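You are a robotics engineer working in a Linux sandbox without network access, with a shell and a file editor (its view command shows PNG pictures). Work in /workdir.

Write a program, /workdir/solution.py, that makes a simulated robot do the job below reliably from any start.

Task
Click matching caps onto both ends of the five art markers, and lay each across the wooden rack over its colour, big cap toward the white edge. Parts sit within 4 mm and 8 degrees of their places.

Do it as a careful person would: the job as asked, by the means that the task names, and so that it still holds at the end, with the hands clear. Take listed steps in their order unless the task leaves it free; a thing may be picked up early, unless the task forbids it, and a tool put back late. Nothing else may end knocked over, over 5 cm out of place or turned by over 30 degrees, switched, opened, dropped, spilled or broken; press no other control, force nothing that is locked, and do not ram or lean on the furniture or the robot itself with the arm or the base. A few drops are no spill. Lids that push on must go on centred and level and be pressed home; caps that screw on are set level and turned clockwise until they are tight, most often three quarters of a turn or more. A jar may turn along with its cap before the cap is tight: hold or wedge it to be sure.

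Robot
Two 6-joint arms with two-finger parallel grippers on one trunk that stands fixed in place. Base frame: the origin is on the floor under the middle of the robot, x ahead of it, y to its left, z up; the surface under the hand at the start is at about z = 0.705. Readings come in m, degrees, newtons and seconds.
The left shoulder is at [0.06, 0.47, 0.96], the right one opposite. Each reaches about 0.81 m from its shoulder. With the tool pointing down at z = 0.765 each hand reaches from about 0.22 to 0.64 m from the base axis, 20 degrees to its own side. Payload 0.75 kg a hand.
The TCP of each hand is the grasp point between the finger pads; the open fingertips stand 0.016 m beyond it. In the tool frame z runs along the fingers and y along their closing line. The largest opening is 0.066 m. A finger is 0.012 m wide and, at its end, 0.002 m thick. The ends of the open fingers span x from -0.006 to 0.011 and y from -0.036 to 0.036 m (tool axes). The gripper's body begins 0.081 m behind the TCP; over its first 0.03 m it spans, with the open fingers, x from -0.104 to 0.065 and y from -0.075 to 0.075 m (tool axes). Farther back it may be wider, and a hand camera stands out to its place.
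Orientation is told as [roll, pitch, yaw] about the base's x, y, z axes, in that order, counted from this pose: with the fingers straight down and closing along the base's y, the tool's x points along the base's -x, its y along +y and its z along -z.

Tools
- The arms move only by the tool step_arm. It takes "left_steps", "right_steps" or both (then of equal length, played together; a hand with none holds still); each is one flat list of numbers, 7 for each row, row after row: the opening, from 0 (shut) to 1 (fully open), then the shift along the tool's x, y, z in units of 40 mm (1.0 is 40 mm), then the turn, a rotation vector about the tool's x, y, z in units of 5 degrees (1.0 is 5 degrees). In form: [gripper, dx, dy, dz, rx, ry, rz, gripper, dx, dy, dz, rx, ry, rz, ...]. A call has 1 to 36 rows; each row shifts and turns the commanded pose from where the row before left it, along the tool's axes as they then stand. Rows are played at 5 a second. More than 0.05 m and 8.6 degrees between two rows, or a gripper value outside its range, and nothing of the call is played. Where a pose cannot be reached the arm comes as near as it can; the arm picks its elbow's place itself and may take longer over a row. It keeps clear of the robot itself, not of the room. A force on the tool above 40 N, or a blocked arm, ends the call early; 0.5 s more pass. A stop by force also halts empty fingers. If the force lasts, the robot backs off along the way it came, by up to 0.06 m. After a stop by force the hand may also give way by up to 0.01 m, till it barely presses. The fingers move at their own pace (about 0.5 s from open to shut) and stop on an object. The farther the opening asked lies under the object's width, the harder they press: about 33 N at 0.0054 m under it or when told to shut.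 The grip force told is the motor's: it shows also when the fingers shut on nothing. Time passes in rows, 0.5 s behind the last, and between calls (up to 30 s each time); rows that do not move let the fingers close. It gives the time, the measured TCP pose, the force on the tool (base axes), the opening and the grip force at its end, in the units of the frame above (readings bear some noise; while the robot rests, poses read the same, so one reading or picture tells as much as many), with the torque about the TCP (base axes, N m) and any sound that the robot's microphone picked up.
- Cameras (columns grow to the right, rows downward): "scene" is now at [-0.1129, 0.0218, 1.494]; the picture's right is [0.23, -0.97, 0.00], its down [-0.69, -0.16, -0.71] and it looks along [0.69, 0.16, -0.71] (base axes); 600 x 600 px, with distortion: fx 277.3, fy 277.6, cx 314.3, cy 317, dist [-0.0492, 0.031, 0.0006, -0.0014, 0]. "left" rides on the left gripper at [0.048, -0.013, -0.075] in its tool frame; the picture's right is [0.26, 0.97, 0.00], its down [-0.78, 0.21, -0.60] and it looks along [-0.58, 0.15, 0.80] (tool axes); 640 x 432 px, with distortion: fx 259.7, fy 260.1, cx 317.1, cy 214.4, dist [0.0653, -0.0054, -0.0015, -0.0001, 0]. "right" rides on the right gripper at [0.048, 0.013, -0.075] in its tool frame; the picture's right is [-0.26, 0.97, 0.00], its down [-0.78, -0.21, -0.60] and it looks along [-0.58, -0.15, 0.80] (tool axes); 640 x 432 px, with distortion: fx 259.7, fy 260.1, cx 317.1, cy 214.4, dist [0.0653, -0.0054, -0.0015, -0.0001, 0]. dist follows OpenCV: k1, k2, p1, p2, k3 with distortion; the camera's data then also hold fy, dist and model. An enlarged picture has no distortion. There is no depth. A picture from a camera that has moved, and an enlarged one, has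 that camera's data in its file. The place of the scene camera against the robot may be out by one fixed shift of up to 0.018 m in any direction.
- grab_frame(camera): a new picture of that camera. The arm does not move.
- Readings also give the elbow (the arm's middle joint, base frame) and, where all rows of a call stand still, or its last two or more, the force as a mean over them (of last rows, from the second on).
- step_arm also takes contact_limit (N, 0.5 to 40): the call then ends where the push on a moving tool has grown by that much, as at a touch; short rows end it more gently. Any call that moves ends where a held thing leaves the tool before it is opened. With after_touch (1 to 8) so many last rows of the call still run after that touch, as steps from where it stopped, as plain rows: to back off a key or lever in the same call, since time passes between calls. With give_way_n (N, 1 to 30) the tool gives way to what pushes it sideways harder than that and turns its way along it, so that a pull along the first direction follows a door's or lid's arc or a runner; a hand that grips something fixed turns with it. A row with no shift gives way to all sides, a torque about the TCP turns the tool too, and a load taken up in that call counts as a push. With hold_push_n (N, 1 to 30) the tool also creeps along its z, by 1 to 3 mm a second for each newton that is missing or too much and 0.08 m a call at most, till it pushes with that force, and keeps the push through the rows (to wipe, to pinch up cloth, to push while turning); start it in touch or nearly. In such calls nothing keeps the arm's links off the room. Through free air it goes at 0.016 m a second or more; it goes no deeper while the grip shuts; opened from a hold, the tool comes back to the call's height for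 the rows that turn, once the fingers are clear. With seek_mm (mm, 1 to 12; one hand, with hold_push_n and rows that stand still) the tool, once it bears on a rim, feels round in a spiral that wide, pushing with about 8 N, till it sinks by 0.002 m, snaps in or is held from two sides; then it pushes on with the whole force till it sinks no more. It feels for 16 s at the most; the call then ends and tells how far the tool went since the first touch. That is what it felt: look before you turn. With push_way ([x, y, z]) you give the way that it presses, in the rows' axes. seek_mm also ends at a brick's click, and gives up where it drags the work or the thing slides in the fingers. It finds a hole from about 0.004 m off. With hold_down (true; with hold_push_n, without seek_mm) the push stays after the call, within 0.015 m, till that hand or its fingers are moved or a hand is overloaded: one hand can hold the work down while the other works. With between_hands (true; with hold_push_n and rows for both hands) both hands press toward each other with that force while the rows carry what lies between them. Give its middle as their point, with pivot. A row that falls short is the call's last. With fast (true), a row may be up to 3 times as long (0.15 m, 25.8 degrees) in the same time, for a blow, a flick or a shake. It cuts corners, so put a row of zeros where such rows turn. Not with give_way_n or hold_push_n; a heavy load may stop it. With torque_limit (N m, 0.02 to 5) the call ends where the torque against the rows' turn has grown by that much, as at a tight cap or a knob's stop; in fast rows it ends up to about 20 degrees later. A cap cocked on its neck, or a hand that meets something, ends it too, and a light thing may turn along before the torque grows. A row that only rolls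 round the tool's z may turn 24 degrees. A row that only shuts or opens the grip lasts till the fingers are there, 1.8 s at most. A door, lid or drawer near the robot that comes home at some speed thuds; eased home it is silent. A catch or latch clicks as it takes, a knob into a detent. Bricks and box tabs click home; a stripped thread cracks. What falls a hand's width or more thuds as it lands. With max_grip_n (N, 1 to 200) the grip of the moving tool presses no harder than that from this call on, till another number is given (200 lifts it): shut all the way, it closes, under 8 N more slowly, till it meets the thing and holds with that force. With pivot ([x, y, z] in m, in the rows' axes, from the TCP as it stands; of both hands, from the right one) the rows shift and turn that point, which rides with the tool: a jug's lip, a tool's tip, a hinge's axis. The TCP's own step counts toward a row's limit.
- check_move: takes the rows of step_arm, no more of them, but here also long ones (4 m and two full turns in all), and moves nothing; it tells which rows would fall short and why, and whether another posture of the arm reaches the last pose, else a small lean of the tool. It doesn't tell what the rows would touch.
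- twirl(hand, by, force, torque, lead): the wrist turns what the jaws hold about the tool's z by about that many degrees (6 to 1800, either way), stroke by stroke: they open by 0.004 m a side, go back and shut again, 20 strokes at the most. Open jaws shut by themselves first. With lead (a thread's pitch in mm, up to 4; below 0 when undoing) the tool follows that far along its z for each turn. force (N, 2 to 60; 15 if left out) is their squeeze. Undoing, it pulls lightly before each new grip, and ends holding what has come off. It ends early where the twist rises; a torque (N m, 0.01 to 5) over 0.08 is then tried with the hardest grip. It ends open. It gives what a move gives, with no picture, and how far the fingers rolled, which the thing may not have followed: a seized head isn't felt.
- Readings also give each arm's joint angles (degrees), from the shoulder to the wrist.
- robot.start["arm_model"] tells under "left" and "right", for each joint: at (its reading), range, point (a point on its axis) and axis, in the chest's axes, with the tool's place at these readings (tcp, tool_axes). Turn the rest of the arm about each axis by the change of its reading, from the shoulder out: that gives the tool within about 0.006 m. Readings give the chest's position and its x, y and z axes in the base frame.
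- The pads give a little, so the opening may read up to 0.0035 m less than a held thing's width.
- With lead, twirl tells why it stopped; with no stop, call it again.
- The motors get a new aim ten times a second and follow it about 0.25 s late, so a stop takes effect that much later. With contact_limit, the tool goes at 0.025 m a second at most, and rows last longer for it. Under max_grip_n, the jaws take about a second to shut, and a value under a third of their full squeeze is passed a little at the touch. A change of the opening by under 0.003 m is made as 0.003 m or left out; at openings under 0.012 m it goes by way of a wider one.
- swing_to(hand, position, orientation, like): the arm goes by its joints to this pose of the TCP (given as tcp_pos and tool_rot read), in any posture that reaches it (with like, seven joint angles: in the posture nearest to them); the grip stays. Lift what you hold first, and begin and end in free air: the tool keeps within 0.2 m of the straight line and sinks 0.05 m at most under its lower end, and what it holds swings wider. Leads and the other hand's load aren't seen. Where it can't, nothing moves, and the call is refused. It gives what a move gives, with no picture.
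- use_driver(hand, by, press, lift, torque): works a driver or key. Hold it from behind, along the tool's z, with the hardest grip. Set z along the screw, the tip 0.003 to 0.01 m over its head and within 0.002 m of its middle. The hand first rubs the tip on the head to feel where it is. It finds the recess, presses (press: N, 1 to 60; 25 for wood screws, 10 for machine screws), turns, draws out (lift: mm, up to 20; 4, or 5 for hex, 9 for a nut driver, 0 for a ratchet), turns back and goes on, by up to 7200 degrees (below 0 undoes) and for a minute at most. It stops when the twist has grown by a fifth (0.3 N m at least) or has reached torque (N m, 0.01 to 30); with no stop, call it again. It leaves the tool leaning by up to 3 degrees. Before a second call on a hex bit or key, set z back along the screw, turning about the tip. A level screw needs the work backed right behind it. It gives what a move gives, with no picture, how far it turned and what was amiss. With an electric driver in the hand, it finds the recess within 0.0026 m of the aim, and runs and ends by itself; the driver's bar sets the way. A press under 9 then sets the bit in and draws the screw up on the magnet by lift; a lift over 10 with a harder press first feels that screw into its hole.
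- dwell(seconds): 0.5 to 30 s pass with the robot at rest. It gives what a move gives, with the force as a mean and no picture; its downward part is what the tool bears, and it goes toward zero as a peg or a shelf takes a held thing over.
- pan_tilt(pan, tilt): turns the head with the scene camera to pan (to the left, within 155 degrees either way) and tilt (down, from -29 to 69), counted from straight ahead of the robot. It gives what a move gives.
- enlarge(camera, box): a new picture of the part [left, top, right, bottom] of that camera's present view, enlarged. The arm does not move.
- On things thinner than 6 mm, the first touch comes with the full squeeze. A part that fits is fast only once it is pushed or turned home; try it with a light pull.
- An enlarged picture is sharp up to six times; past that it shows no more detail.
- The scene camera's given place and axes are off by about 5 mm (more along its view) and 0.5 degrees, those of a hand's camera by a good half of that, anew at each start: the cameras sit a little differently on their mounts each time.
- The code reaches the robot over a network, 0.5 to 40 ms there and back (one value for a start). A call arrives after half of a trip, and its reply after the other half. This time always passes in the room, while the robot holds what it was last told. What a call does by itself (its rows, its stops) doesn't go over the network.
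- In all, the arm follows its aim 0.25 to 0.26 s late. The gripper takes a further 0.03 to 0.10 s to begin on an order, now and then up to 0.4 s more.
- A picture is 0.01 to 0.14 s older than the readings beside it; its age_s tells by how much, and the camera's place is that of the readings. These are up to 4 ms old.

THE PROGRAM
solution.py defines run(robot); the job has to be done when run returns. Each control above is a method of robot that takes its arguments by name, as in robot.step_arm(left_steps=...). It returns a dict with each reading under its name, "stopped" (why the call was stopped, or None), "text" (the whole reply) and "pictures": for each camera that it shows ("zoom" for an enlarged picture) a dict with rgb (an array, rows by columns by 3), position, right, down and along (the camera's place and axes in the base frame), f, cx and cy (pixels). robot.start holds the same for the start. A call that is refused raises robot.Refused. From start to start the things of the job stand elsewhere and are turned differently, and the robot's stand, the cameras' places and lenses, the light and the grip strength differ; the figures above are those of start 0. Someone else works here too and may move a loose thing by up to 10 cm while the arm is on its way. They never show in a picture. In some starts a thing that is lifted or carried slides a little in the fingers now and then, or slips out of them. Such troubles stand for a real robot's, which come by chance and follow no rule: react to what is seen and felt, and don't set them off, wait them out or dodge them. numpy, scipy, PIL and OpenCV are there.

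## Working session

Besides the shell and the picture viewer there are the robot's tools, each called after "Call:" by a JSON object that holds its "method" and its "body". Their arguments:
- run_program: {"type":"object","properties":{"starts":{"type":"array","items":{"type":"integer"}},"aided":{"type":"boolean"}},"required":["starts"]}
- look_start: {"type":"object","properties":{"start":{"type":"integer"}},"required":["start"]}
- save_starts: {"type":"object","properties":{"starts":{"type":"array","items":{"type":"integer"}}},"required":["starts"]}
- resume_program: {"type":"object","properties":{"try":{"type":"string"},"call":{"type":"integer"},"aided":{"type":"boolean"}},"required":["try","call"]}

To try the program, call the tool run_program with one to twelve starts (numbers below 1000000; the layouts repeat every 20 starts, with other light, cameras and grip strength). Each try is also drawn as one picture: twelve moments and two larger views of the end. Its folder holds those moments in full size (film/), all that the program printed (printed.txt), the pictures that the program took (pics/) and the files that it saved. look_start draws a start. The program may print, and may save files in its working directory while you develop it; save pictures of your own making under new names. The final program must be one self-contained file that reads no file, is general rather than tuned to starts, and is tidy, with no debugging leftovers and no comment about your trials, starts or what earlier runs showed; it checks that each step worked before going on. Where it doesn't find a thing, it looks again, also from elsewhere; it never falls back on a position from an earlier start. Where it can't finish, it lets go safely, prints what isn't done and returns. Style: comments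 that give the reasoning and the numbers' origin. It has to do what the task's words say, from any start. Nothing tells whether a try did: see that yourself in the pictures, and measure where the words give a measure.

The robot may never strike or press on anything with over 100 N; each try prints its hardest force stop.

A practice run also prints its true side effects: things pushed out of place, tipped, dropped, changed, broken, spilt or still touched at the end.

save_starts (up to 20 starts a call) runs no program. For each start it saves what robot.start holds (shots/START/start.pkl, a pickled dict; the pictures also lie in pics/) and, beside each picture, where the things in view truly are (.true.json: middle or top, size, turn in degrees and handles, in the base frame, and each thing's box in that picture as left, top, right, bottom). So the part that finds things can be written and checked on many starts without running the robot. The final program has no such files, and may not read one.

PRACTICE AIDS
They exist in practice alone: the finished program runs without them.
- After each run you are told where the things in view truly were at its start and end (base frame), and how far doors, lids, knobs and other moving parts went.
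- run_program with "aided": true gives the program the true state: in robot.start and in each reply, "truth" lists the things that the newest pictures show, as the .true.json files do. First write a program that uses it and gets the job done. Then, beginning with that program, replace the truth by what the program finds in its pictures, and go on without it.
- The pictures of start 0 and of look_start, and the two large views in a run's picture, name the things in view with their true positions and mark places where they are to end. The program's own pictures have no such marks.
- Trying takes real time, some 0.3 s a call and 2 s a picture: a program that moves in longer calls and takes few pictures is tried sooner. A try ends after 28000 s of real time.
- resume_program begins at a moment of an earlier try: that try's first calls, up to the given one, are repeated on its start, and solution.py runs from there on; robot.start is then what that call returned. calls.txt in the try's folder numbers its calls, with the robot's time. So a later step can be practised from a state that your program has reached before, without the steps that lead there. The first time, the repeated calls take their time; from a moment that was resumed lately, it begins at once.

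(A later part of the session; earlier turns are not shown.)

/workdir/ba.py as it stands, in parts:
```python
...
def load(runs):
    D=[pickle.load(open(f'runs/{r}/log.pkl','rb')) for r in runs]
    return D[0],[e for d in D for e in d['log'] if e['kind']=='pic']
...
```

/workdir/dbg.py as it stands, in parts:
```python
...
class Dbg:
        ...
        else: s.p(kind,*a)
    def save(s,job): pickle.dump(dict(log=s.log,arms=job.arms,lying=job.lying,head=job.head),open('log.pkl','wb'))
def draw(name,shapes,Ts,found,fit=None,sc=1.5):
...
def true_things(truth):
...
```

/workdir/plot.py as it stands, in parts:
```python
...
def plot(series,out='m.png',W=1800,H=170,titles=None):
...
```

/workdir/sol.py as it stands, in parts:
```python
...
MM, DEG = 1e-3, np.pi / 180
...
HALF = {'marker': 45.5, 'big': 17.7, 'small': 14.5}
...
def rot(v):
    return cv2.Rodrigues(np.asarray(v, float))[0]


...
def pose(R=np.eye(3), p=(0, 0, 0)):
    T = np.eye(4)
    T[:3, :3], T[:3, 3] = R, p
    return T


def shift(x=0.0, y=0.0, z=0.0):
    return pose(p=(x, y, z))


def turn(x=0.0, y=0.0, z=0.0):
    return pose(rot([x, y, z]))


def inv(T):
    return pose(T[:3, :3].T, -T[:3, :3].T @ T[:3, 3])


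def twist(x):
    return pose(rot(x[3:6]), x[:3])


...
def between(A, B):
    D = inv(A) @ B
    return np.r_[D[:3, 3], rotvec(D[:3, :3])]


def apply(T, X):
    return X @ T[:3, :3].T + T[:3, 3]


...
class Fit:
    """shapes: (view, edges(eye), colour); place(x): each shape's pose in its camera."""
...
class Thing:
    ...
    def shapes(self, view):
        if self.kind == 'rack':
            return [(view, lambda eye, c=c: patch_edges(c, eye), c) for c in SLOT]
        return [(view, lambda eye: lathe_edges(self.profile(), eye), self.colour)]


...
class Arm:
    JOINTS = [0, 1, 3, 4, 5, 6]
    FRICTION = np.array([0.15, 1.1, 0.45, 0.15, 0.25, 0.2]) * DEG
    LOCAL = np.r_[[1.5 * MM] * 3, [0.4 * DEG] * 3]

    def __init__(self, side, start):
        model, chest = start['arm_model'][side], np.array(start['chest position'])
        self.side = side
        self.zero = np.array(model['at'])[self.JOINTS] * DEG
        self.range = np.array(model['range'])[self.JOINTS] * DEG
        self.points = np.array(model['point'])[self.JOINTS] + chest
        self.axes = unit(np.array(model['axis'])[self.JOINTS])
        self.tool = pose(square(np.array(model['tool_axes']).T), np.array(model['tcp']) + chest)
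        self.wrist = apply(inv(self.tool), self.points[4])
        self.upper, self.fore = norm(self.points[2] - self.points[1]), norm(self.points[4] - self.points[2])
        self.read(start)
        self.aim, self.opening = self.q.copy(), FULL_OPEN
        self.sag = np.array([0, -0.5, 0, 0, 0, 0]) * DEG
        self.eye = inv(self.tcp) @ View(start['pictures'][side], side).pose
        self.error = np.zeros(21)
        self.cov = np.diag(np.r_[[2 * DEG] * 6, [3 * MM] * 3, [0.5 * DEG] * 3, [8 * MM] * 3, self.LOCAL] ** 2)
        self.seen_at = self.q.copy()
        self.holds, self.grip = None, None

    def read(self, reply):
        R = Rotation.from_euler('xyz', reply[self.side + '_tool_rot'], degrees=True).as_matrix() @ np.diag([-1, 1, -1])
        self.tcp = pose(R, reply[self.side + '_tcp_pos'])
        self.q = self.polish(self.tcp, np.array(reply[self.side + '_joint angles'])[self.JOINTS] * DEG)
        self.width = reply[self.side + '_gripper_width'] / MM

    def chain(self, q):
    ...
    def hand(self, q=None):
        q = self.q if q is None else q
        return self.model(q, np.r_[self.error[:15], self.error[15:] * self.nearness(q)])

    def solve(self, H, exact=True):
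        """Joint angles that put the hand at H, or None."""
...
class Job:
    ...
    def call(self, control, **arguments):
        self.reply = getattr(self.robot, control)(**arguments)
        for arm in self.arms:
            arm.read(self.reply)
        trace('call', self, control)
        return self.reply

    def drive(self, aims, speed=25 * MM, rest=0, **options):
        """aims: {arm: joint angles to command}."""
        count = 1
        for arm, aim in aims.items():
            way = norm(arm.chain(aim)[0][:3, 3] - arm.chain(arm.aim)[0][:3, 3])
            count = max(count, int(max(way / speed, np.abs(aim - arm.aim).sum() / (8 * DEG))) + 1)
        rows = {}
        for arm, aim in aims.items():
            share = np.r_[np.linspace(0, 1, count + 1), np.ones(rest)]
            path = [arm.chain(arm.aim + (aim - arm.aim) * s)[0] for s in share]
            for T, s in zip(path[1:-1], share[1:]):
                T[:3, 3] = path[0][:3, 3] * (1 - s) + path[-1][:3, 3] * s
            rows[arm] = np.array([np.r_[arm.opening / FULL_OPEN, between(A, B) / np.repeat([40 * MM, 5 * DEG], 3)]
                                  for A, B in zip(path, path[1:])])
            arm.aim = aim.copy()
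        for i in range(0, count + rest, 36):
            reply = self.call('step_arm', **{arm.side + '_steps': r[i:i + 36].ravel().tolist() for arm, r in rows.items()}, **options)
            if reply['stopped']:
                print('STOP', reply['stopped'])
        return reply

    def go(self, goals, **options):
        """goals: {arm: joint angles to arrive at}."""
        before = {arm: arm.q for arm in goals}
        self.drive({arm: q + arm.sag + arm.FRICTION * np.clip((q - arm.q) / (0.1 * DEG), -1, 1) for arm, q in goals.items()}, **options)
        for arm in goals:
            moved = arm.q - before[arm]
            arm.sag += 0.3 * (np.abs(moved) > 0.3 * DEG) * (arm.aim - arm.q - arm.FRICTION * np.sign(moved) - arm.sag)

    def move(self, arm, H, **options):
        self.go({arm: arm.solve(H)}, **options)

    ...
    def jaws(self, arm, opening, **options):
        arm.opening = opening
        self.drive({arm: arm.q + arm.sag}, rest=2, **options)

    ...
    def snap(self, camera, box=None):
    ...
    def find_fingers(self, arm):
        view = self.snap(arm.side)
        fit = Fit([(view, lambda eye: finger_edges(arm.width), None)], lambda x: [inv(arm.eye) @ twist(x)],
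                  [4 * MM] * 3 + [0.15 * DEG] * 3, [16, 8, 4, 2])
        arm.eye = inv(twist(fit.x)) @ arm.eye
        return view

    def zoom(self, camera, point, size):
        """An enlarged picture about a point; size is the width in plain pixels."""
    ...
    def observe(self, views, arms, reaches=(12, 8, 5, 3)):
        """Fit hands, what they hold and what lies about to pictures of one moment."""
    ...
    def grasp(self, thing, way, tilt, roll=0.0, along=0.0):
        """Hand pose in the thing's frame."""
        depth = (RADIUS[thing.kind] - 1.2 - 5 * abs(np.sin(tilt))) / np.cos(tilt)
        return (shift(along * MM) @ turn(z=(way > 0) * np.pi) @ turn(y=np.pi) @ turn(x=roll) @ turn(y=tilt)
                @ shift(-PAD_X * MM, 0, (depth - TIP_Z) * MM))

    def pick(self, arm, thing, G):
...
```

View /workdir/m.png

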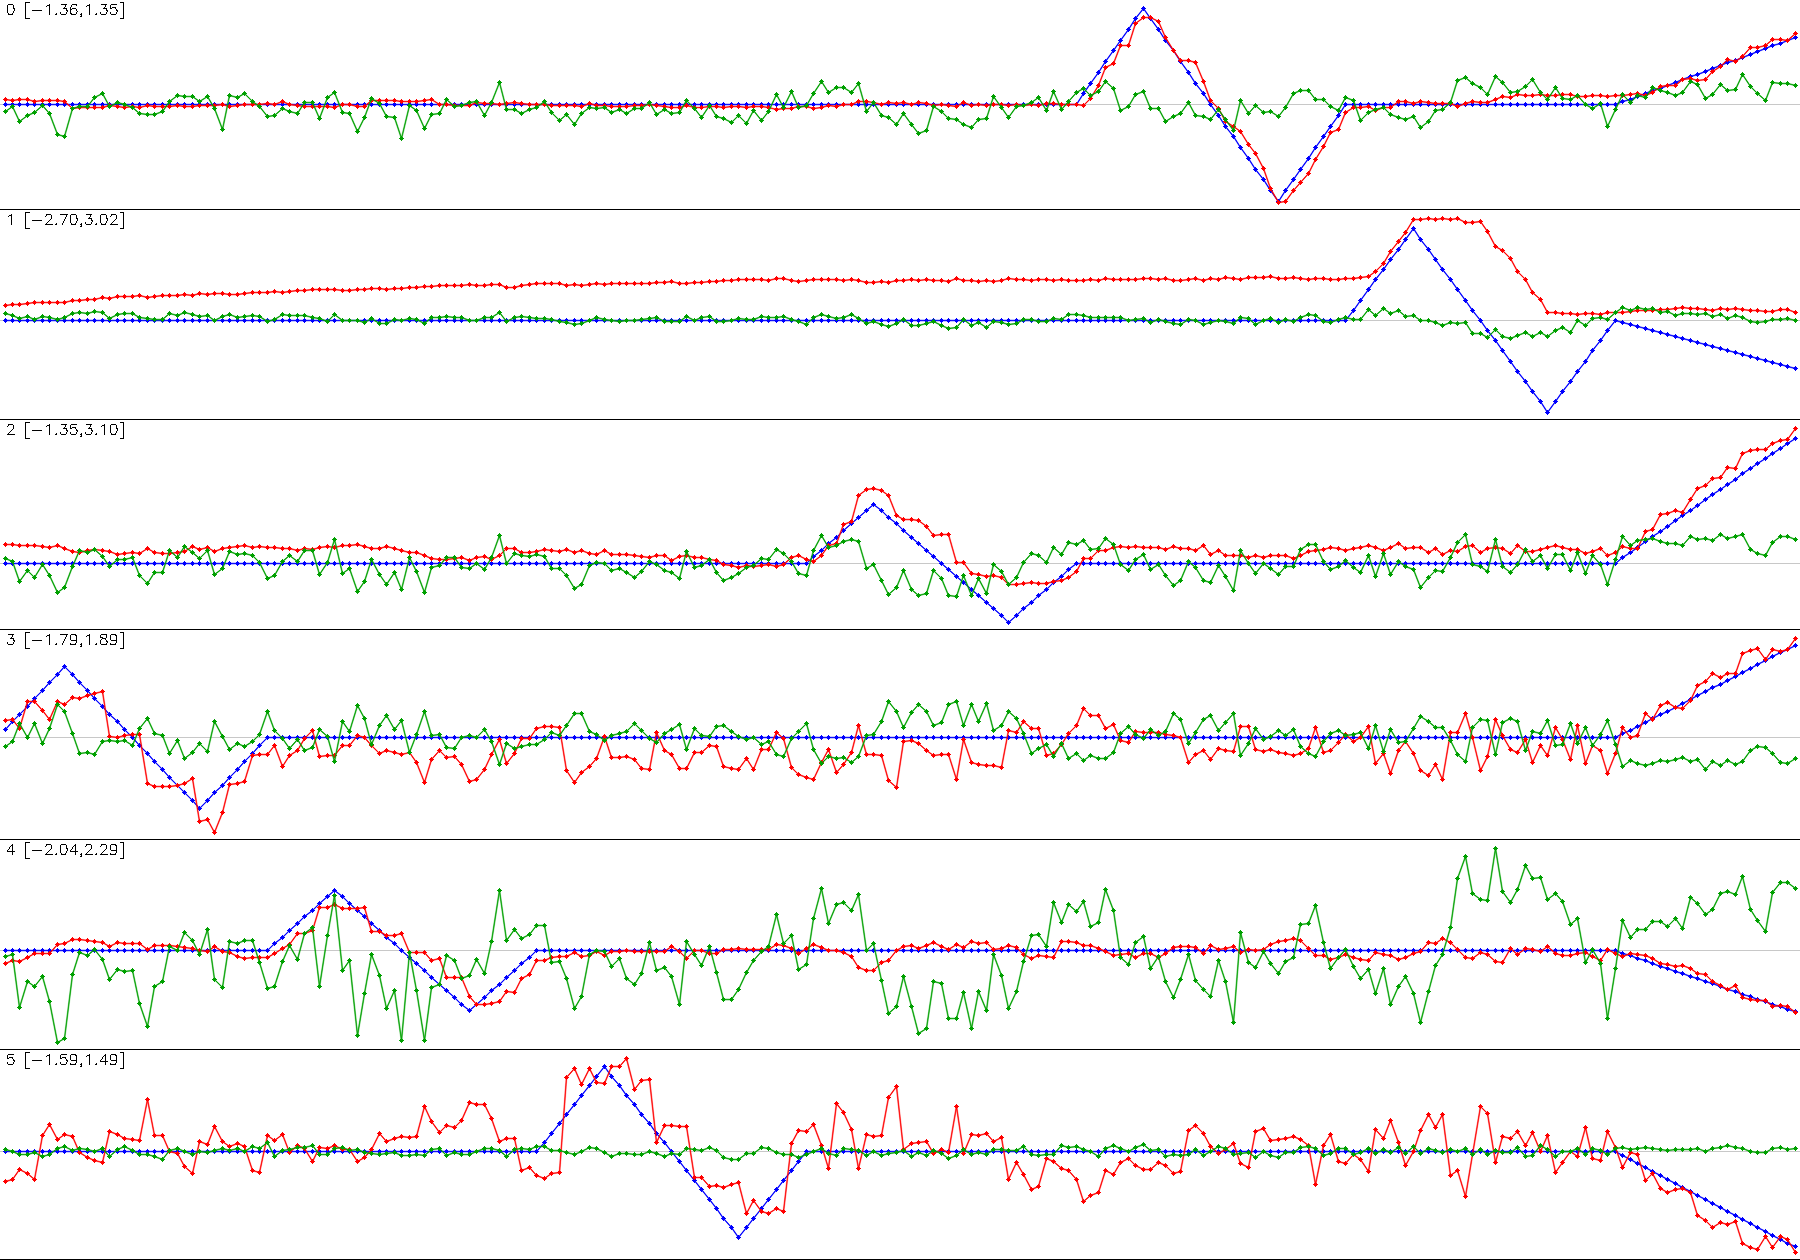

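```bash
cd /workdir; python3 - <<'E'
s=open('dbg.py').read()
s=s.replace("    def save(s,job):","""    def check(s,job):
        r=job.robot; job.robot=None; pickle.dump(job,open(f'ck{s.n}.pkl','wb')); job.robot=r; s.p('CHECKPOINT')
    def resume(s,robot,run,n):
        j=pickle.load(open(f'/workdir/runs/{run}/ck{n}.pkl','rb')); j.robot=robot; s.n=n; return j
    def save(s,job):""")
s+='''
def rel(j,kind=None):
    L,R=j.arms; kind=R.holds.kind; M=L.hand()@L.grip@turn(z=(kind=='small')*np.pi); C=R.hand()@R.grip@shift(HALF[kind]*MM)@turn(z=np.pi)
    p=apply(inv(M),C[:3,3]); a=M[:3,:3].T@C[:3,0]; B=R.hand()[:3,:3].T@M[:3,:3]
    return f'x {p[0]/MM:.1f} lat {(B@[0,p[1],p[2]])[1:]/MM} ang {(B@[0,a[1],a[2]])[1:]/DEG} gL {L.grip[:3,3]/MM} gR {R.grip[:3,3]/MM} pitch {L.grip[2,0]/DEG:.1f} {R.grip[2,0]/DEG:.1f}'
def extra(r): return [l for l in r['text'].split('\\n') if not l.startswith(('left','right','chest','head','clock'))]
'''
open('dbg.py','w').write(s)
s=open('sol.py').read()
s=s.replace("    def go(self, goals","""    def swing(self, arm, q):
        T = arm.chain(q)[0]
        angles = Rotation.from_matrix(T[:3, :3] @ np.diag([-1, 1, -1])).as_euler('xyz', degrees=True)
        self.call('swing_to', hand=arm.side, position=T[:3, 3].tolist(), orientation=angles.tolist(),
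                  like=np.insert(q / DEG, 2, 0).tolist())
        arm.aim = q.copy()

    def go(self, goals""")
s=s.replace("np.array([0, -0.5, 0, 0, 0, 0]) * DEG","np.array([0, -1.3, -0.5, 0, 0, 0]) * DEG").replace("[0.15, 1.1, 0.45, 0.15, 0.25, 0.2]","[0.12, 1.2, 0.35, 0.1, 0.25, 0.1]")
s=s.replace("    LOCAL = ","    STIFFNESS = np.array([155, 265, 227, 80, 200, 60])\n    LOCAL = ")
s=s.replace("arm.sag += 0.3 * (","arm.sag += np.array([0.15, 0.5, 0.3, 0.05, 0.1, 0.05]) * (")
open('sol.py','w').write(s)
E
cat > solution.py <<'E'
import sys; sys.path.insert(0,'/workdir')
from dbg import *
def run(robot):
    d=Dbg(); j=Job(robot); L,R=j.arms
    j.lying=true_things(robot.start['truth']); T={(t.kind,t.colour):t for t in j.lying}
    m,c=T['marker','red'],T['big','red']
    down=lambda x,y,z:pose(np.diag([-1.,1,-1]),[x,y,z])
    def see():
        mouth=apply(R.hand()@R.grip,np.array([.02,0,0]))
        j.observe([j.snap('left'),j.snap('right'),j.zoom('scene',mouth-[.03,0,0],100)],j.arms,(12,8,5,3)); d.p(rel(j))
    def goal(x): 
        M=L.hand()@L.grip; C=R.hand()@R.grip; a=-M[:3,0]; Rm=rot(np.cross(C[:3,0],a))@C[:3,:3]
        return pose(Rm,apply(M,np.array([x*MM+.0177,0,0])))@inv(R.grip)
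    def state():
        r=j.reply; d.p(rel(j).split('gL')[0],'F',r['left_contact_force'],r['right_contact_force'],'lagL',(L.aim-L.q)/DEG,'lagR',(R.aim-R.q)/DEG,extra(r))
    try:
        j.swing(L,L.solve(down(.3,.5,.95))); j.swing(R,R.solve(down(.3,-.5,.95)))
        j.call('pan_tilt',pan=0,tilt=53); v=j.snap('scene',[214,217,414,417])
        sh=[(s,t) for t in j.lying for s in t.shapes(v)]
        f=Fit([s for s,t in sh],lambda x:[inv(v.pose@twist(x))@t.pose for s,t in sh],[.01]*3+[.01]*3,[30,20,8,5,3]); j.head=v.pose@twist(f.x)
        j.go({L:L.solve(down(.42,.24,.88)),R:R.solve(down(.40,-.14,.86))},rest=1)
        for a in j.arms: j.observe([j.find_fingers(a)],[a],(30,20,12,8,5,3))
        j.pick(L,m,j.grasp(m,1,0)); j.observe([j.snap('left')],[L])
        j.pick(R,c,j.grasp(c,1,0,along=1)); j.observe([j.snap('right')],[R])
        j.go({a:a.solve(shift(z=.04)@a.hand()) for a in j.arms})
        C=shift(.42,0,.79)
        HL=C@shift(-.0755)@turn(x=-48*DEG)@inv(L.grip); HR=C@shift(.0177+.025)@turn(x=45*DEG)@turn(z=np.pi)@inv(R.grip)
        j.go({L:L.solve(shift(0,.05,.06)@HL),R:R.solve(shift(0.02,-.05,.06)@HR)})
        j.go({L:L.solve(HL),R:R.solve(shift(.015)@HR)},speed=.012); j.jaws(L,0); j.move(R,HR,speed=.005,rest=1); state(); see(); d.check(j)
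        x=100; last=R.solve(goal(x))
        for x in [96,92,88,84,80,77,74,71,68,65,62,59,56,53]:
            q=R.solve(goal(x)); j.drive({R:R.aim+q-last+0.6*(R.solve(goal(xl))-R.q if x<96 else last-R.q)},speed=.002,rest=1); last=q; xl=x; state()
            if x in(80,53): see(); last=R.solve(goal(x)); d.check(j)
        M=L.hand()@L.grip; a=M[:3,0]; P=apply(M,np.array([.05,0,0])); aim={k:k.aim.copy() for k in j.arms}; u={}
        for k,sg in((L,1),(R,-1)):
            u[k]=k.chain(k.q)[1].T@np.r_[sg*a,np.cross(P-k.hand()[:3,3],sg*a)]/k.STIFFNESS; d.p(u[k]/DEG*10)
        adv=R.solve(goal(45.5))-R.solve(goal(53))
        for F in range(2,32,2):
            j.drive({L:aim[L]+u[L]*F,R:aim[R]+u[R]*F+adv*min(1,F/6)},speed=.003,rest=1); d.p(F); state()
            if F%10==0: see()
            if j.reply['stopped'] or extra(j.reply): break
        see(); d.check(j)
    finally: d.save(j)
E
```

```text
(no output)
```

Call:
{"method": "run_program", "body": {"starts": [0], "aided": true}}

```text
start 0: the program ran to its end; ended at 88 s after 73 calls; force stops 1, the hardest at 40 N; side effects: art red is still touched; art red/cap is still touched; picture: runs/013_start0/film.png
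truly, at the start (base frame, m): wooden marker rack middle [0.455, 0.094, 0.726], turned 7.0 degrees; red art marker middle [0.472, 0.295, 0.721], turned 92.0 degrees; yellow art marker middle [0.381, 0.29, 0.721], turned 101.0 degrees; green art marker middle [0.32, 0.275, 0.721], turned 93.0 degrees; blue art marker middle [0.529, 0.28, 0.721], turned 99.0 degrees; purple art marker middle [0.427, 0.27, 0.721], turned 97.0 degrees; big red art marker cap middle [0.42, -0.083, 0.722], turned 101.0 degrees; small red art marker cap middle [0.36, -0.191, 0.721], turned 105.0 degrees; big yellow art marker cap middle [0.314, -0.088, 0.722], turned 90.0 degrees; small yellow art marker cap middle [0.518, -0.195, 0.721], turned 82.0 degrees; big green art marker cap middle [0.523, -0.088, 0.722], turned 105.0 degrees; small green art marker cap middle [0.417, -0.2, 0.721], turned 86.0 degrees; big blue art marker cap middle [0.372, -0.102, 0.722], turned 111.0 degrees; small blue art marker cap middle [0.463, -0.185, 0.721], turned 100.0 degrees; big purple art marker cap middle [0.465, -0.098, 0.722], turned 86.0 degrees; small purple art marker cap middle [0.316, -0.197, 0.721], turned 90.0 degrees
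truly, at the end (base frame, m): wooden marker rack middle [0.455, 0.094, 0.726], turned 7.0 degrees; red art marker middle [0.343, 0.0, 0.777], turned -76.0 degrees; yellow art marker middle [0.381, 0.29, 0.721], turned 100.0 degrees; green art marker middle [0.32, 0.275, 0.721], turned 92.0 degrees; blue art marker middle [0.529, 0.28, 0.721], turned 98.0 degrees; purple art marker middle [0.427, 0.27, 0.721], turned 96.0 degrees; big red art marker cap middle [0.411, -0.009, 0.781], turned 72.0 degrees; small red art marker cap middle [0.36, -0.191, 0.721], turned -4.0 degrees; big yellow art marker cap middle [0.314, -0.088, 0.723], turned 0.0 degrees; small yellow art marker cap middle [0.518, -0.195, 0.721], turned -30.0 degrees; big green art marker cap middle [0.523, -0.088, 0.723], turned 15.0 degrees; small green art marker cap middle [0.417, -0.2, 0.721], turned -30.0 degrees; big blue art marker cap middle [0.372, -0.102, 0.723], turned 21.0 degrees; small blue art marker cap middle [0.463, -0.185, 0.721], turned -13.0 degrees; big purple art marker cap middle [0.465, -0.098, 0.723], turned -3.0 degrees; small purple art marker cap middle [0.316, -0.197, 0.721], turned -24.0 degrees
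STOP stopped in row 3 (left hand): the force on the tool passed its limit at 40 N (the readings are from after the stop); the commanded pose is now the measured one
```

```bash
cd /workdir; cat runs/013*/out.txt | cut -c1-260
```

```text
[6] obs left [ 4.57 -0.6  -4.74  4.01  1.12 -2.72] sd [1.   0.54 0.29] hits 747 1032
[7] obs right [ 0.5  -1.39 -1.11  1.04  1.09 -1.57] sd [1.04 0.69 0.52] hits 602 684
[10] obs left [-0.85 -1.4   3.13 -0.31  0.    0.13] sd [0.7  0.53 0.22] hits 403 670
[12] settle left 1 [ 1.11 -0.49 -0.1 ] [0.27 0.1  0.19]
[15] obs left [ 0.05 -0.3  -0.68 -0.03  0.1  -0.03] sd [0.58 0.5  0.29] <red marker> [ 1.29  0.03 -1.4   0.2   0.04] l94/156 hits 533 736
[18] obs right [ 0.32  1.35  2.01 -0.15  0.07 -0.16] sd [0.46 0.51 0.29] hits 348 695
[20] settle right 1 [ 0.53  0.24 -0.59] [-0.01 -0.04  0.01]
[23] obs right [ 0.21 -0.08 -0.29  0.06 -0.08 -0.18] sd [0.5  0.51 0.29] <big red cap> [ 1.03  0.   -1.11  2.69  0.36] r54/75 hits 372 694
[28] x 100.3 lat [  5.78 -14.38] ang [0.59 0.01]  F [-2.6, 1.9, 0.7] [15.6, 11.3, -8.4] lagL [ 0.17 -1.   -0.14  0.5  -0.08 -0.38] lagR [ 0.25 -2.85  0.08  0.46 -0.74 -0.42] []
[31] obs left [ 2.28 -1.23  0.53  0.26  0.78 -0.31] sd [0.2  0.22 0.3 ] right [-2.77 -0.46 -0.83 -0.32 -0.26  0.54] sd [0.26 0.2  0.21] <red marker> [-0.05  0.06  0.31 -0.51 -0.04] l84/156 r8/14 s112/188 <big red cap> [ 0.    0.26  0.36 -2.58  0.01] r33/75 s27
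[31] x 100.6 lat [  6.35 -15.89] ang [-0.2  -3.18] gL [3.75 0.09 8.62] gR [2.58 0.26 8.57] pitch 0.3 -0.1
[31] CHECKPOINT
[32] x 98.4 lat [ 13.62 -16.01] ang [ 0.84 -2.61]  F [-1.9, 0.8, 1.2] [-5.3, -4.7, 1.6] lagL [ 0.19 -1.   -0.11  0.57 -0.1  -0.44] lagR [ 0.18 -0.77 -1.16  0.05  0.18  0.31] []
[33] x 94.7 lat [ 13.64 -10.46] ang [ 0.87 -1.49]  F [-1.7, 0.1, 0.3] [-7.6, -5.8, 4.8] lagL [ 0.2  -1.01 -0.09  0.59 -0.11 -0.46] lagR [ 0.08  0.02 -1.04  0.15  0.21  0.19] []
[34] x 91.0 lat [10.14 -3.61] ang [ 0.9  -0.81]  F [-2.3, 1.4, -0.1] [2.9, 1.9, 4.4] lagL [ 0.21 -1.   -0.08  0.64 -0.12 -0.5 ] lagR [-0.05 -0.08 -0.28  0.1   0.12  0.3 ] []
[35] x 85.0 lat [ 1.61 -0.75] ang [-0.23 -0.24]  F [-1.9, 1.2, 0.0] [3.1, 2.5, 2.9] lagL [ 0.22 -1.01 -0.06  0.66 -0.12 -0.52] lagR [ 0.   -0.3  -0.27  0.34  0.01 -0.32] []
[36] x 80.5 lat [-1.14  0.28] ang [-0.07 -0.13]  F [-1.2, 0.9, 0.1] [4.8, 3.0, 2.7] lagL [ 0.23 -1.02 -0.04  0.69 -0.13 -0.53] lagR [ 0.01 -0.45 -0.23  0.6   0.04 -0.43] []
[39] obs left [ 0.11 -0.06  0.03 -0.07  0.    0.01] sd [0.17 0.17 0.24] right [ 0.07  0.45 -0.04  0.02 -0.14 -0.03] sd [0.31 0.16 0.31] <red marker> [ 0.    0.02 -0.09  0.01  0.  ] l84/156 r12/37 s100/188 <big red cap> [-0.86 -0.16  1.22 -0.45 -0.22] r35/76 s2
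[39] x 81.2 lat [-1.01  1.63] ang [ 0.16 -0.71] gL [3.76 0.11 8.53] gR [1.73 0.1  9.78] pitch 0.3 0.3
[39] CHECKPOINT
[40] x 77.1 lat [-6.02  2.97] ang [-0.37 -0.43]  F [-1.1, 0.3, -0.2] [6.2, 5.5, -0.9] lagL [ 0.23 -1.02 -0.04  0.69 -0.13 -0.53] lagR [ 0.11 -0.97 -0.62 -0.58  0.29  0.68] []
[41] x 74.7 lat [-8.06  3.88] ang [-0.69 -0.16]  F [-2.6, 1.2, 1.0] [6.6, 5.1, -5.2] lagL [ 0.18 -1.02 -0.07  0.6  -0.09 -0.49] lagR [ 0.19 -1.59 -0.49 -0.34  0.52  0.28] []
[42] x 68.0 lat [-11.23   5.97] ang [-0.44  0.97]  F [-0.9, -0.4, -0.6] [8.2, 6.8, -9.1] lagL [ 0.18 -1.02 -0.06  0.68 -0.16 -0.48] lagR [ 0.25 -2.64 -0.23 -0.11 -0.08  0.4 ] []
[43] x 65.5 lat [-9.44  5.26] ang [-0.71  0.87]  F [-0.7, 0.2, 1.0] [14.6, 10.5, -13.4] lagL [ 0.2  -1.03 -0.02  0.82 -0.24 -0.4 ] lagR [ 0.33 -3.24 -0.21 -0.29 -0.25  0.39] []
[44] x 65.6 lat [-7.93  4.88] ang [-0.27  0.53]  F [0.3, -2.4, 1.2] [15.1, 10.8, -16.0] lagL [ 0.04 -1.02  0.01  0.65 -0.25  0.11] lagR [ 0.44 -3.57 -0.32 -0.12 -0.02  0.58] []
[45] x 65.4 lat [ 2.46 -2.64] ang [ 0.19 -0.54]  F [-0.4, -3.3, 0.1] [16.4, 10.6, -12.1] lagL [-0.16 -0.99 -0.03  0.72 -0.31 -0.01] lagR [ 0.54 -3.   -0.21  0.01 -0.16  0.27] []
[46] x 64.9 lat [ 3.52 -4.19] ang [-0.3 -1.3]  F [-2.5, -2.6, 1.4] [15.5, 10.9, -10.9] lagL [-0.28 -0.98 -0.09  0.62 -0.29 -0.06] lagR [ 0.8  -2.76 -0.02 -0.38  0.3   0.3 ] []
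[47] x 65.0 lat [ 3.53 -4.4 ] ang [ 0.05 -1.07]  F [-4.8, -2.1, 1.1] [12.8, 6.1, -9.3] lagL [-0.53 -1.   -0.09  0.68 -0.38 -0.13] lagR [ 1.2  -2.42 -0.01 -0.43  0.59  0.39] []
[48] x 65.0 lat [ 3.79 -4.31] ang [-0.38 -0.77]  F [-6.6, -3.0, 1.1] [22.1, 10.7, -8.8] lagL [-1.09 -1.01 -0.18  0.66 -0.52 -0.03] lagR [ 1.65 -2.12  0.16  0.12  0.71 -0.67] []
[51] obs left [-0.06  0.08 -0.33 -0.01  0.02  0.02] sd [0.15 0.17 0.25] right [-0.54 -0.81  0.35 -0.14  0.15 -0.03] sd [0.17 0.17 0.41] <red marker> [ 0.06  0.05  0.14 11.01  0.79] l92/158 r42/70 s107/188 <big red cap> [ 1.11 -0.27 -1.87  0.51  0.45] r34/75 s2
[51] x 64.0 lat [-9.81 -5.28] ang [-11.54   0.43] gL [3.51 0.18 8.45] gR [ 2.84 -0.17  7.92] pitch -10.6 -0.2
[51] CHECKPOINT
[51] [-1.82 -0.38 -0.63  0.32 -0.53  0.  ]
[51] [ 1.61  0.46  0.8  -0.38  0.57 -0.14]
[52] 2
[52] x 64.0 lat [-9.83 -5.33] ang [-11.36   0.75]  F [-10.0, -2.6, 1.5] [14.7, 3.7, -7.5] lagL [-1.5  -1.09 -0.36  0.92 -0.9   0.29] lagR [ 2.08 -1.95  0.15 -0.27  0.92 -0.46] []
[53] 4
[53] x 64.5 lat [-9.82 -5.29] ang [-11.3    1.01]  F [-14.6, 1.6, 2.0] [22.3, 8.3, -9.5] lagL [-1.95 -1.14 -0.53  1.31 -0.91  0.17] lagR [ 2.53 -2.07  0.85  0.41  0.85 -1.19] []
[54] 6
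[54] x 64.1 lat [-9.54 -5.3 ] ang [-11.43   0.94]  F [-17.7, 0.2, 2.5] [29.9, 11.5, -9.1] lagL [-2.41 -1.26 -0.66  1.19 -1.12  0.42] lagR [ 2.99 -1.93  0.85 -0.23  1.01 -0.86] []
[55] 8
[55] x 64.1 lat [-9.54 -5.09] ang [-11.3    0.83]  F [-13.0, -4.7, 2.6] [26.8, 6.2, -7.9] lagL [-2.88 -1.31 -0.78  1.31 -1.23  0.22] lagR [ 3.24 -1.69  0.75 -0.33  1.3  -0.8 ] []
[56] 10
[56] x 63.4 lat [-9.11 -6.08] ang [-11.29   0.65]  F [-23.3, 3.9, 3.3] [25.2, 4.1, -6.9] lagL [-3.24 -1.46 -0.83  1.92 -1.43 -0.46] lagR [ 3.41 -1.43  0.64 -0.27  1.66 -1.22] []
[59] obs left [ 0.19  0.08 -0.1   0.06  0.04 -0.  ] sd [0.13 0.16 0.23] right [-0.16 -0.04  0.24  0.04 -0.07 -0.1 ] sd [0.15 0.15 0.37] <red marker> [ 0.06 -0.03 -0.15  0.5  -0.18] l86/158 r40/72 s108/188 <big red cap> [-0.57 -0.02 -0.11 -2.38  0.25] r30/76 s1
[59] x 63.7 lat [-10.04  -5.32] ang [-11.92  -1.97] gL [3.56 0.14 8.3 ] gR [ 2.35 -0.2   7.82] pitch -11.1 2.2
[60] 12
[60] x 63.5 lat [-9.73 -4.57] ang [-11.98  -2.08]  F [-20.4, 0.1, 2.9] [27.7, 4.9, -4.8] lagL [-3.68 -1.5  -0.94  1.48 -1.4  -0.17] lagR [ 3.74 -1.29  0.85 -0.18  1.74 -1.29] []
[61] 14
[61] x 63.4 lat [-9.06 -4.48] ang [-11.72  -2.15]  F [-27.4, 2.5, 4.1] [33.1, 7.0, -4.2] lagL [-4.02 -1.59 -1.07  1.35 -1.57  0.02] lagR [ 4.05 -1.18  0.98 -0.67  1.83 -0.68] []
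[62] 16
[62] x 63.4 lat [-9.26 -4.79] ang [-11.86  -1.99]  F [-22.2, -3.4, 0.6] [31.1, 5.6, -6.3] lagL [-4.39 -1.69 -1.17  1.41 -1.67  0.16] lagR [ 4.41 -1.01  1.06 -0.54  1.94 -1.  ] []
[63] 18
[63] x 63.0 lat [-8.71 -6.  ] ang [-11.86  -1.82]  F [-29.2, 1.4, -1.5] [31.1, 4.6, -4.5] lagL [-4.78 -1.79 -1.31  1.99 -1.67 -0.21] lagR [ 4.7  -0.83  1.02 -0.96  2.02 -0.77] []
[64] 20
[64] x 62.1 lat [-8.5  -5.55] ang [-11.71  -2.  ]  F [-31.5, -0.2, 0.8] [33.7, 5.2, -2.7] lagL [-5.2  -1.86 -1.38  1.64 -1.72 -0.21] lagR [ 5.02 -0.68  1.13 -0.97  2.   -0.57] []
[67] obs left [ 0.22 -0.18 -0.04  0.03  0.01 -0.01] sd [0.13 0.15 0.23] right [-0.12  0.25  0.22  0.02 -0.07 -0.03] sd [0.14 0.14 0.32] <red marker> [-0.29 -0.05 -0.04  1.36 -0.71] l86/158 r42/77 s108/188 <big red cap> [-1.37 -0.06  0.13 -3.85  0.24] r31/76 s2
[67] x 63.4 lat [-10.06  -5.04] ang [-13.07  -6.6 ] gL [3.23 0.08 8.24] gR [ 1.13 -0.26  7.94] pitch -12.5 6.0
[68] 22
[68] x 62.8 lat [-9.94 -4.92] ang [-13.5   -6.53]  F [-26.8, -6.9, -1.1] [32.3, 1.1, -1.4] lagL [-5.59 -1.97 -1.41  1.55 -1.8  -0.2 ] lagR [ 5.4  -0.55  1.29 -0.73  1.93 -1.28] []
[69] 24
[69] x 62.8 lat [-9.98 -4.95] ang [-13.51  -6.38]  F [-32.9, -3.9, 0.4] [34.8, 1.5, -0.3] lagL [-6.   -2.04 -1.53  1.78 -1.83 -0.24] lagR [ 5.71 -0.42  1.35 -0.91  2.07 -1.18] []
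[70] STOPPED stopped in row 3 (left hand): the force on the tool passed its limit at 40 N (the readings are from after the stop); the commanded pose is now the measured one
[70] 26
[70] x 62.4 lat [-11.    -6.15] ang [-13.38  -6.41]  F [-2.4, 1.9, 0.4] [-2.6, -3.4, 0.0] lagL [-6.29 -2.08 -1.64  2.51 -2.09 -0.99] lagR [ 6.05 -0.28  1.42 -0.64  2.15 -1.55] ['stops so far: 1, the hardest at 40 N', 'stopped in row 3 (left hand): the force on
[73] obs left [-0.3   0.04  0.26  0.04  0.    0.01] sd [0.13 0.15 0.23] right [ 0.02  0.1   0.02 -0.   -0.03 -0.03] sd [0.14 0.14 0.31] <red marker> [-0.32  0.06  0.18 -0.6  -0.52] l86/158 r40/77 s114/188 <big red cap> [-0.29 -0.14  0.08 -2.87  0.1 ] r30/76 s2
[73] x 63.4 lat [-10.14  -5.67] ang [-12.81  -9.75] gL [2.94 0.13 8.43] gR [ 0.94 -0.4   7.96] pitch -11.9 8.9
[73] CHECKPOINT
```

View /workdir/runs/013_start0/film.png

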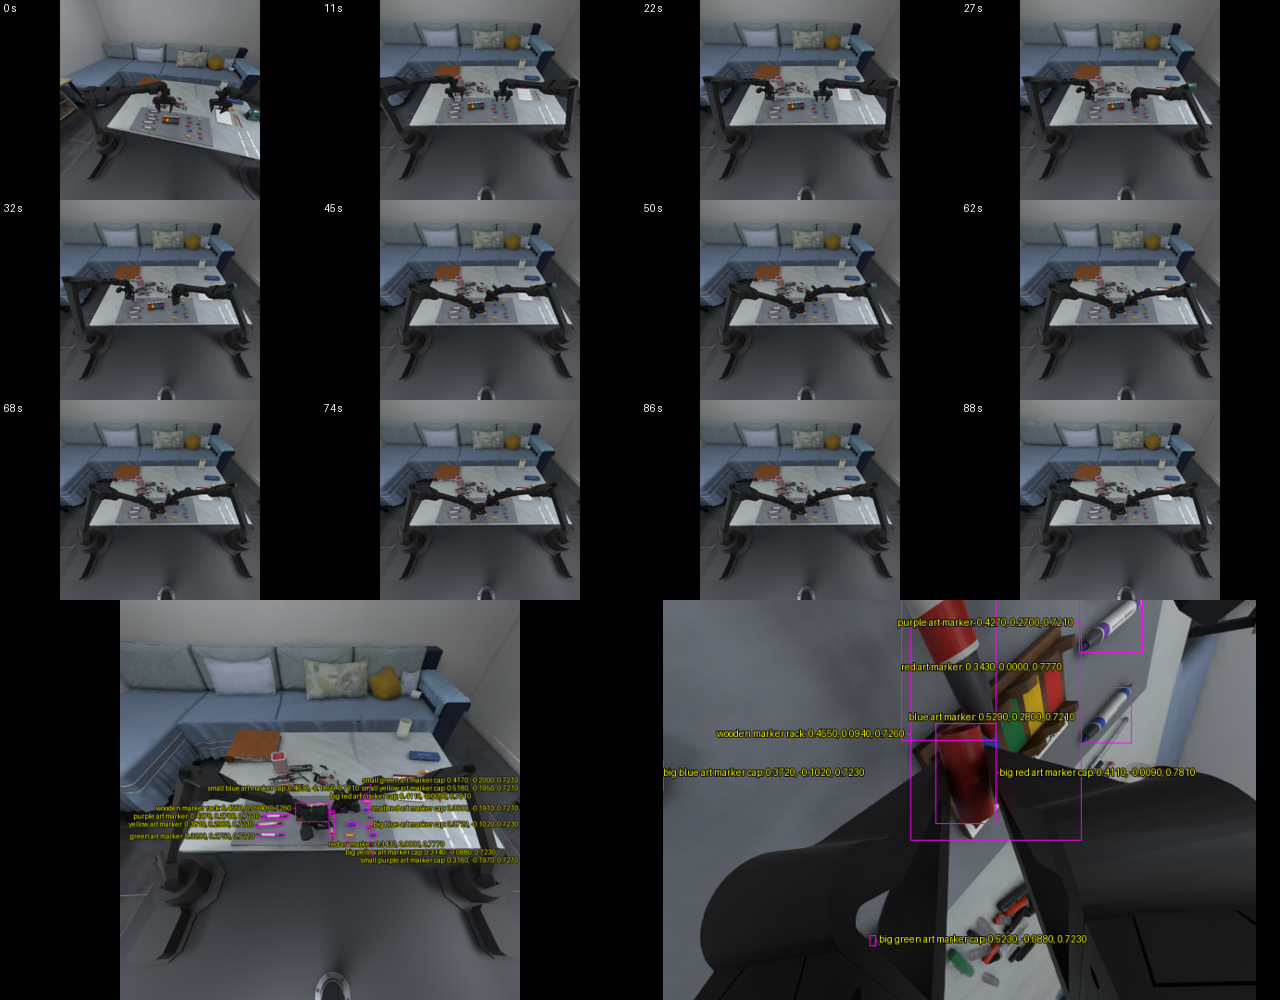

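```bash
cd /workdir; cp solution.py exp13.py; cat > solution.py <<'E'
import sys; sys.path.insert(0,'/workdir')
from dbg import *
def run(robot):
    d=Dbg(); j=Job(robot); L,R=j.arms
    j.swing(L,L.solve(pose(np.diag([-1.,1,-1]),[.3,.5,.95])))
    T=shift(.43,0,.82)@turn(x=45*DEG)@pose(np.diag([-1.,1,-1]))
    j.swing(R,R.solve(T)); q0=R.aim.copy()
    def rows(Q):
        P=[R.chain(q)[0] for q in [R.aim]+Q]; R.aim=Q[-1].copy()
        j.call('step_arm',right_steps=np.array([np.r_[1,between(A,B)/np.repeat([.04,5*DEG],3)] for A,B in zip(P,P[1:])]).ravel().tolist())
    e=np.eye(6)*DEG
    for i in range(12): rows([q0,q0])
    for i in range(12): q=q0+e[0]*(i%2); rows([q,q])
    for i in range(12): q=q0+e[5]*3*(i%2); rows([q,q])
    for i in range(12): q=q0+e[0]*0.15*i; rows([q+e[5]*4,q,q])
    for i in range(12): q=q0+e[0]*0.15*(12-i); rows([q+e[5]*8,q,q])
    for i in range(12): q=q0+e[4]*0.2*(6-abs(i-6)); rows([q+e[5]*4,q,q])
    for i in range(12): q=q0+e[3]*0.2*(6-abs(i-6)); rows([q+e[5]*4,q,q])
    for i in range(12): q=q0+e[0]*0.15*i; rows([q]*6)
    for i in range(12): q=q0+e[0]*0.15*(12-i); rows([q])
    for i in range(12): q=q0+e[0]*0.15*i; j.swing(R,q)
    for i in range(12): q=q0+e[4]*0.2*(6-abs(i-6)); j.swing(R,q)
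    d.save(j)
E
cat > pl2.py <<'E'
from dbg import *; from plot import *
import sys
D=pickle.load(open(sys.argv[1]+'/log.pkl','rb')); E=[e for e in D['log'] if e['kind']=='call'][2:]; R=D['arms'][1]
A=np.array([e['aim']['right'] for e in E])/DEG; Q=np.array([e['q']['right'] for e in E])/DEG; q0=A[0].copy()
J=np.array([e['r']['right_joint angles'] for e in E])[:,[0,1,3,4,5,6]]
for e in E: e['P']=(R.chain(e['q']['right'])[0][:3,3]-R.chain(e['aim']['right'])[0][:3,3])/MM
P=np.array([e['P'] for e in E]); F=np.array([e['r']['right_contact_force'] for e in E])
plot([[A[:,k]-q0[k],Q[:,k]-q0[k],J[:,k]-q0[k]] for k in range(6)]+[list((P-P.mean(0)).T),list(F.T)],H=170)
E
```

```text
(no output)
```

Call:
{"method": "run_program", "body": {"starts": [0], "aided": true}}

```text
start 0: the program ran to its end; ended at 138 s after 134 calls; force stops 0; side effects: none; picture: runs/014_start0/film.png
truly, at the start (base frame, m): wooden marker rack middle [0.455, 0.094, 0.726], turned 7.0 degrees; red art marker middle [0.472, 0.295, 0.721], turned 92.0 degrees; yellow art marker middle [0.381, 0.29, 0.721], turned 101.0 degrees; green art marker middle [0.32, 0.275, 0.721], turned 93.0 degrees; blue art marker middle [0.529, 0.28, 0.721], turned 99.0 degrees; purple art marker middle [0.427, 0.27, 0.721], turned 97.0 degrees; big red art marker cap middle [0.42, -0.083, 0.722], turned 101.0 degrees; small red art marker cap middle [0.36, -0.191, 0.721], turned 105.0 degrees; big yellow art marker cap middle [0.314, -0.088, 0.722], turned 90.0 degrees; small yellow art marker cap middle [0.518, -0.195, 0.721], turned 82.0 degrees; big green art marker cap middle [0.523, -0.088, 0.722], turned 105.0 degrees; small green art marker cap middle [0.417, -0.2, 0.721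], turned 86.0 degrees; big blue art marker cap middle [0.372, -0.102, 0.722], turned 111.0 degrees; small blue art marker cap middle [0.463, -0.185, 0.721], turned 100.0 degrees; big purple art marker cap middle [0.465, -0.098, 0.722], turned 86.0 degrees; small purple art marker cap middle [0.316, -0.197, 0.721], turned 90.0 degrees
truly, at the end (base frame, m): wooden marker rack middle [0.455, 0.094, 0.726], turned 7.0 degrees; red art marker middle [0.472, 0.295, 0.721], turned 92.0 degrees; yellow art marker middle [0.381, 0.29, 0.721], turned 101.0 degrees; green art marker middle [0.32, 0.275, 0.721], turned 93.0 degrees; blue art marker middle [0.529, 0.28, 0.721], turned 99.0 degrees; purple art marker middle [0.427, 0.27, 0.721], turned 97.0 degrees; big red art marker cap middle [0.42, -0.083, 0.722], turned 101.0 degrees; small red art marker cap middle [0.36, -0.191, 0.721], turned 105.0 degrees; big yellow art marker cap middle [0.314, -0.088, 0.722], turned 90.0 degrees; small yellow art marker cap middle [0.518, -0.195, 0.721], turned 82.0 degrees; big green art marker cap middle [0.523, -0.088, 0.722], turned 105.0 degrees; small green art marker cap middle [0.417, -0.2, 0.721], turned 86.0 degrees; big blue art marker cap middle [0.372, -0.102, 0.722], turned 111.0 degrees; small blue art marker cap middle [0.463, -0.185, 0.721], turned 100.0 degrees; big purple art marker cap middle [0.465, -0.098, 0.722], turned 86.0 degrees; small purple art marker cap middle [0.316, -0.197, 0.721], turned 90.0 degrees
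```

```bash
cd /workdir; python3 pl2.py runs/014_start0
```

```text
(no output)
```

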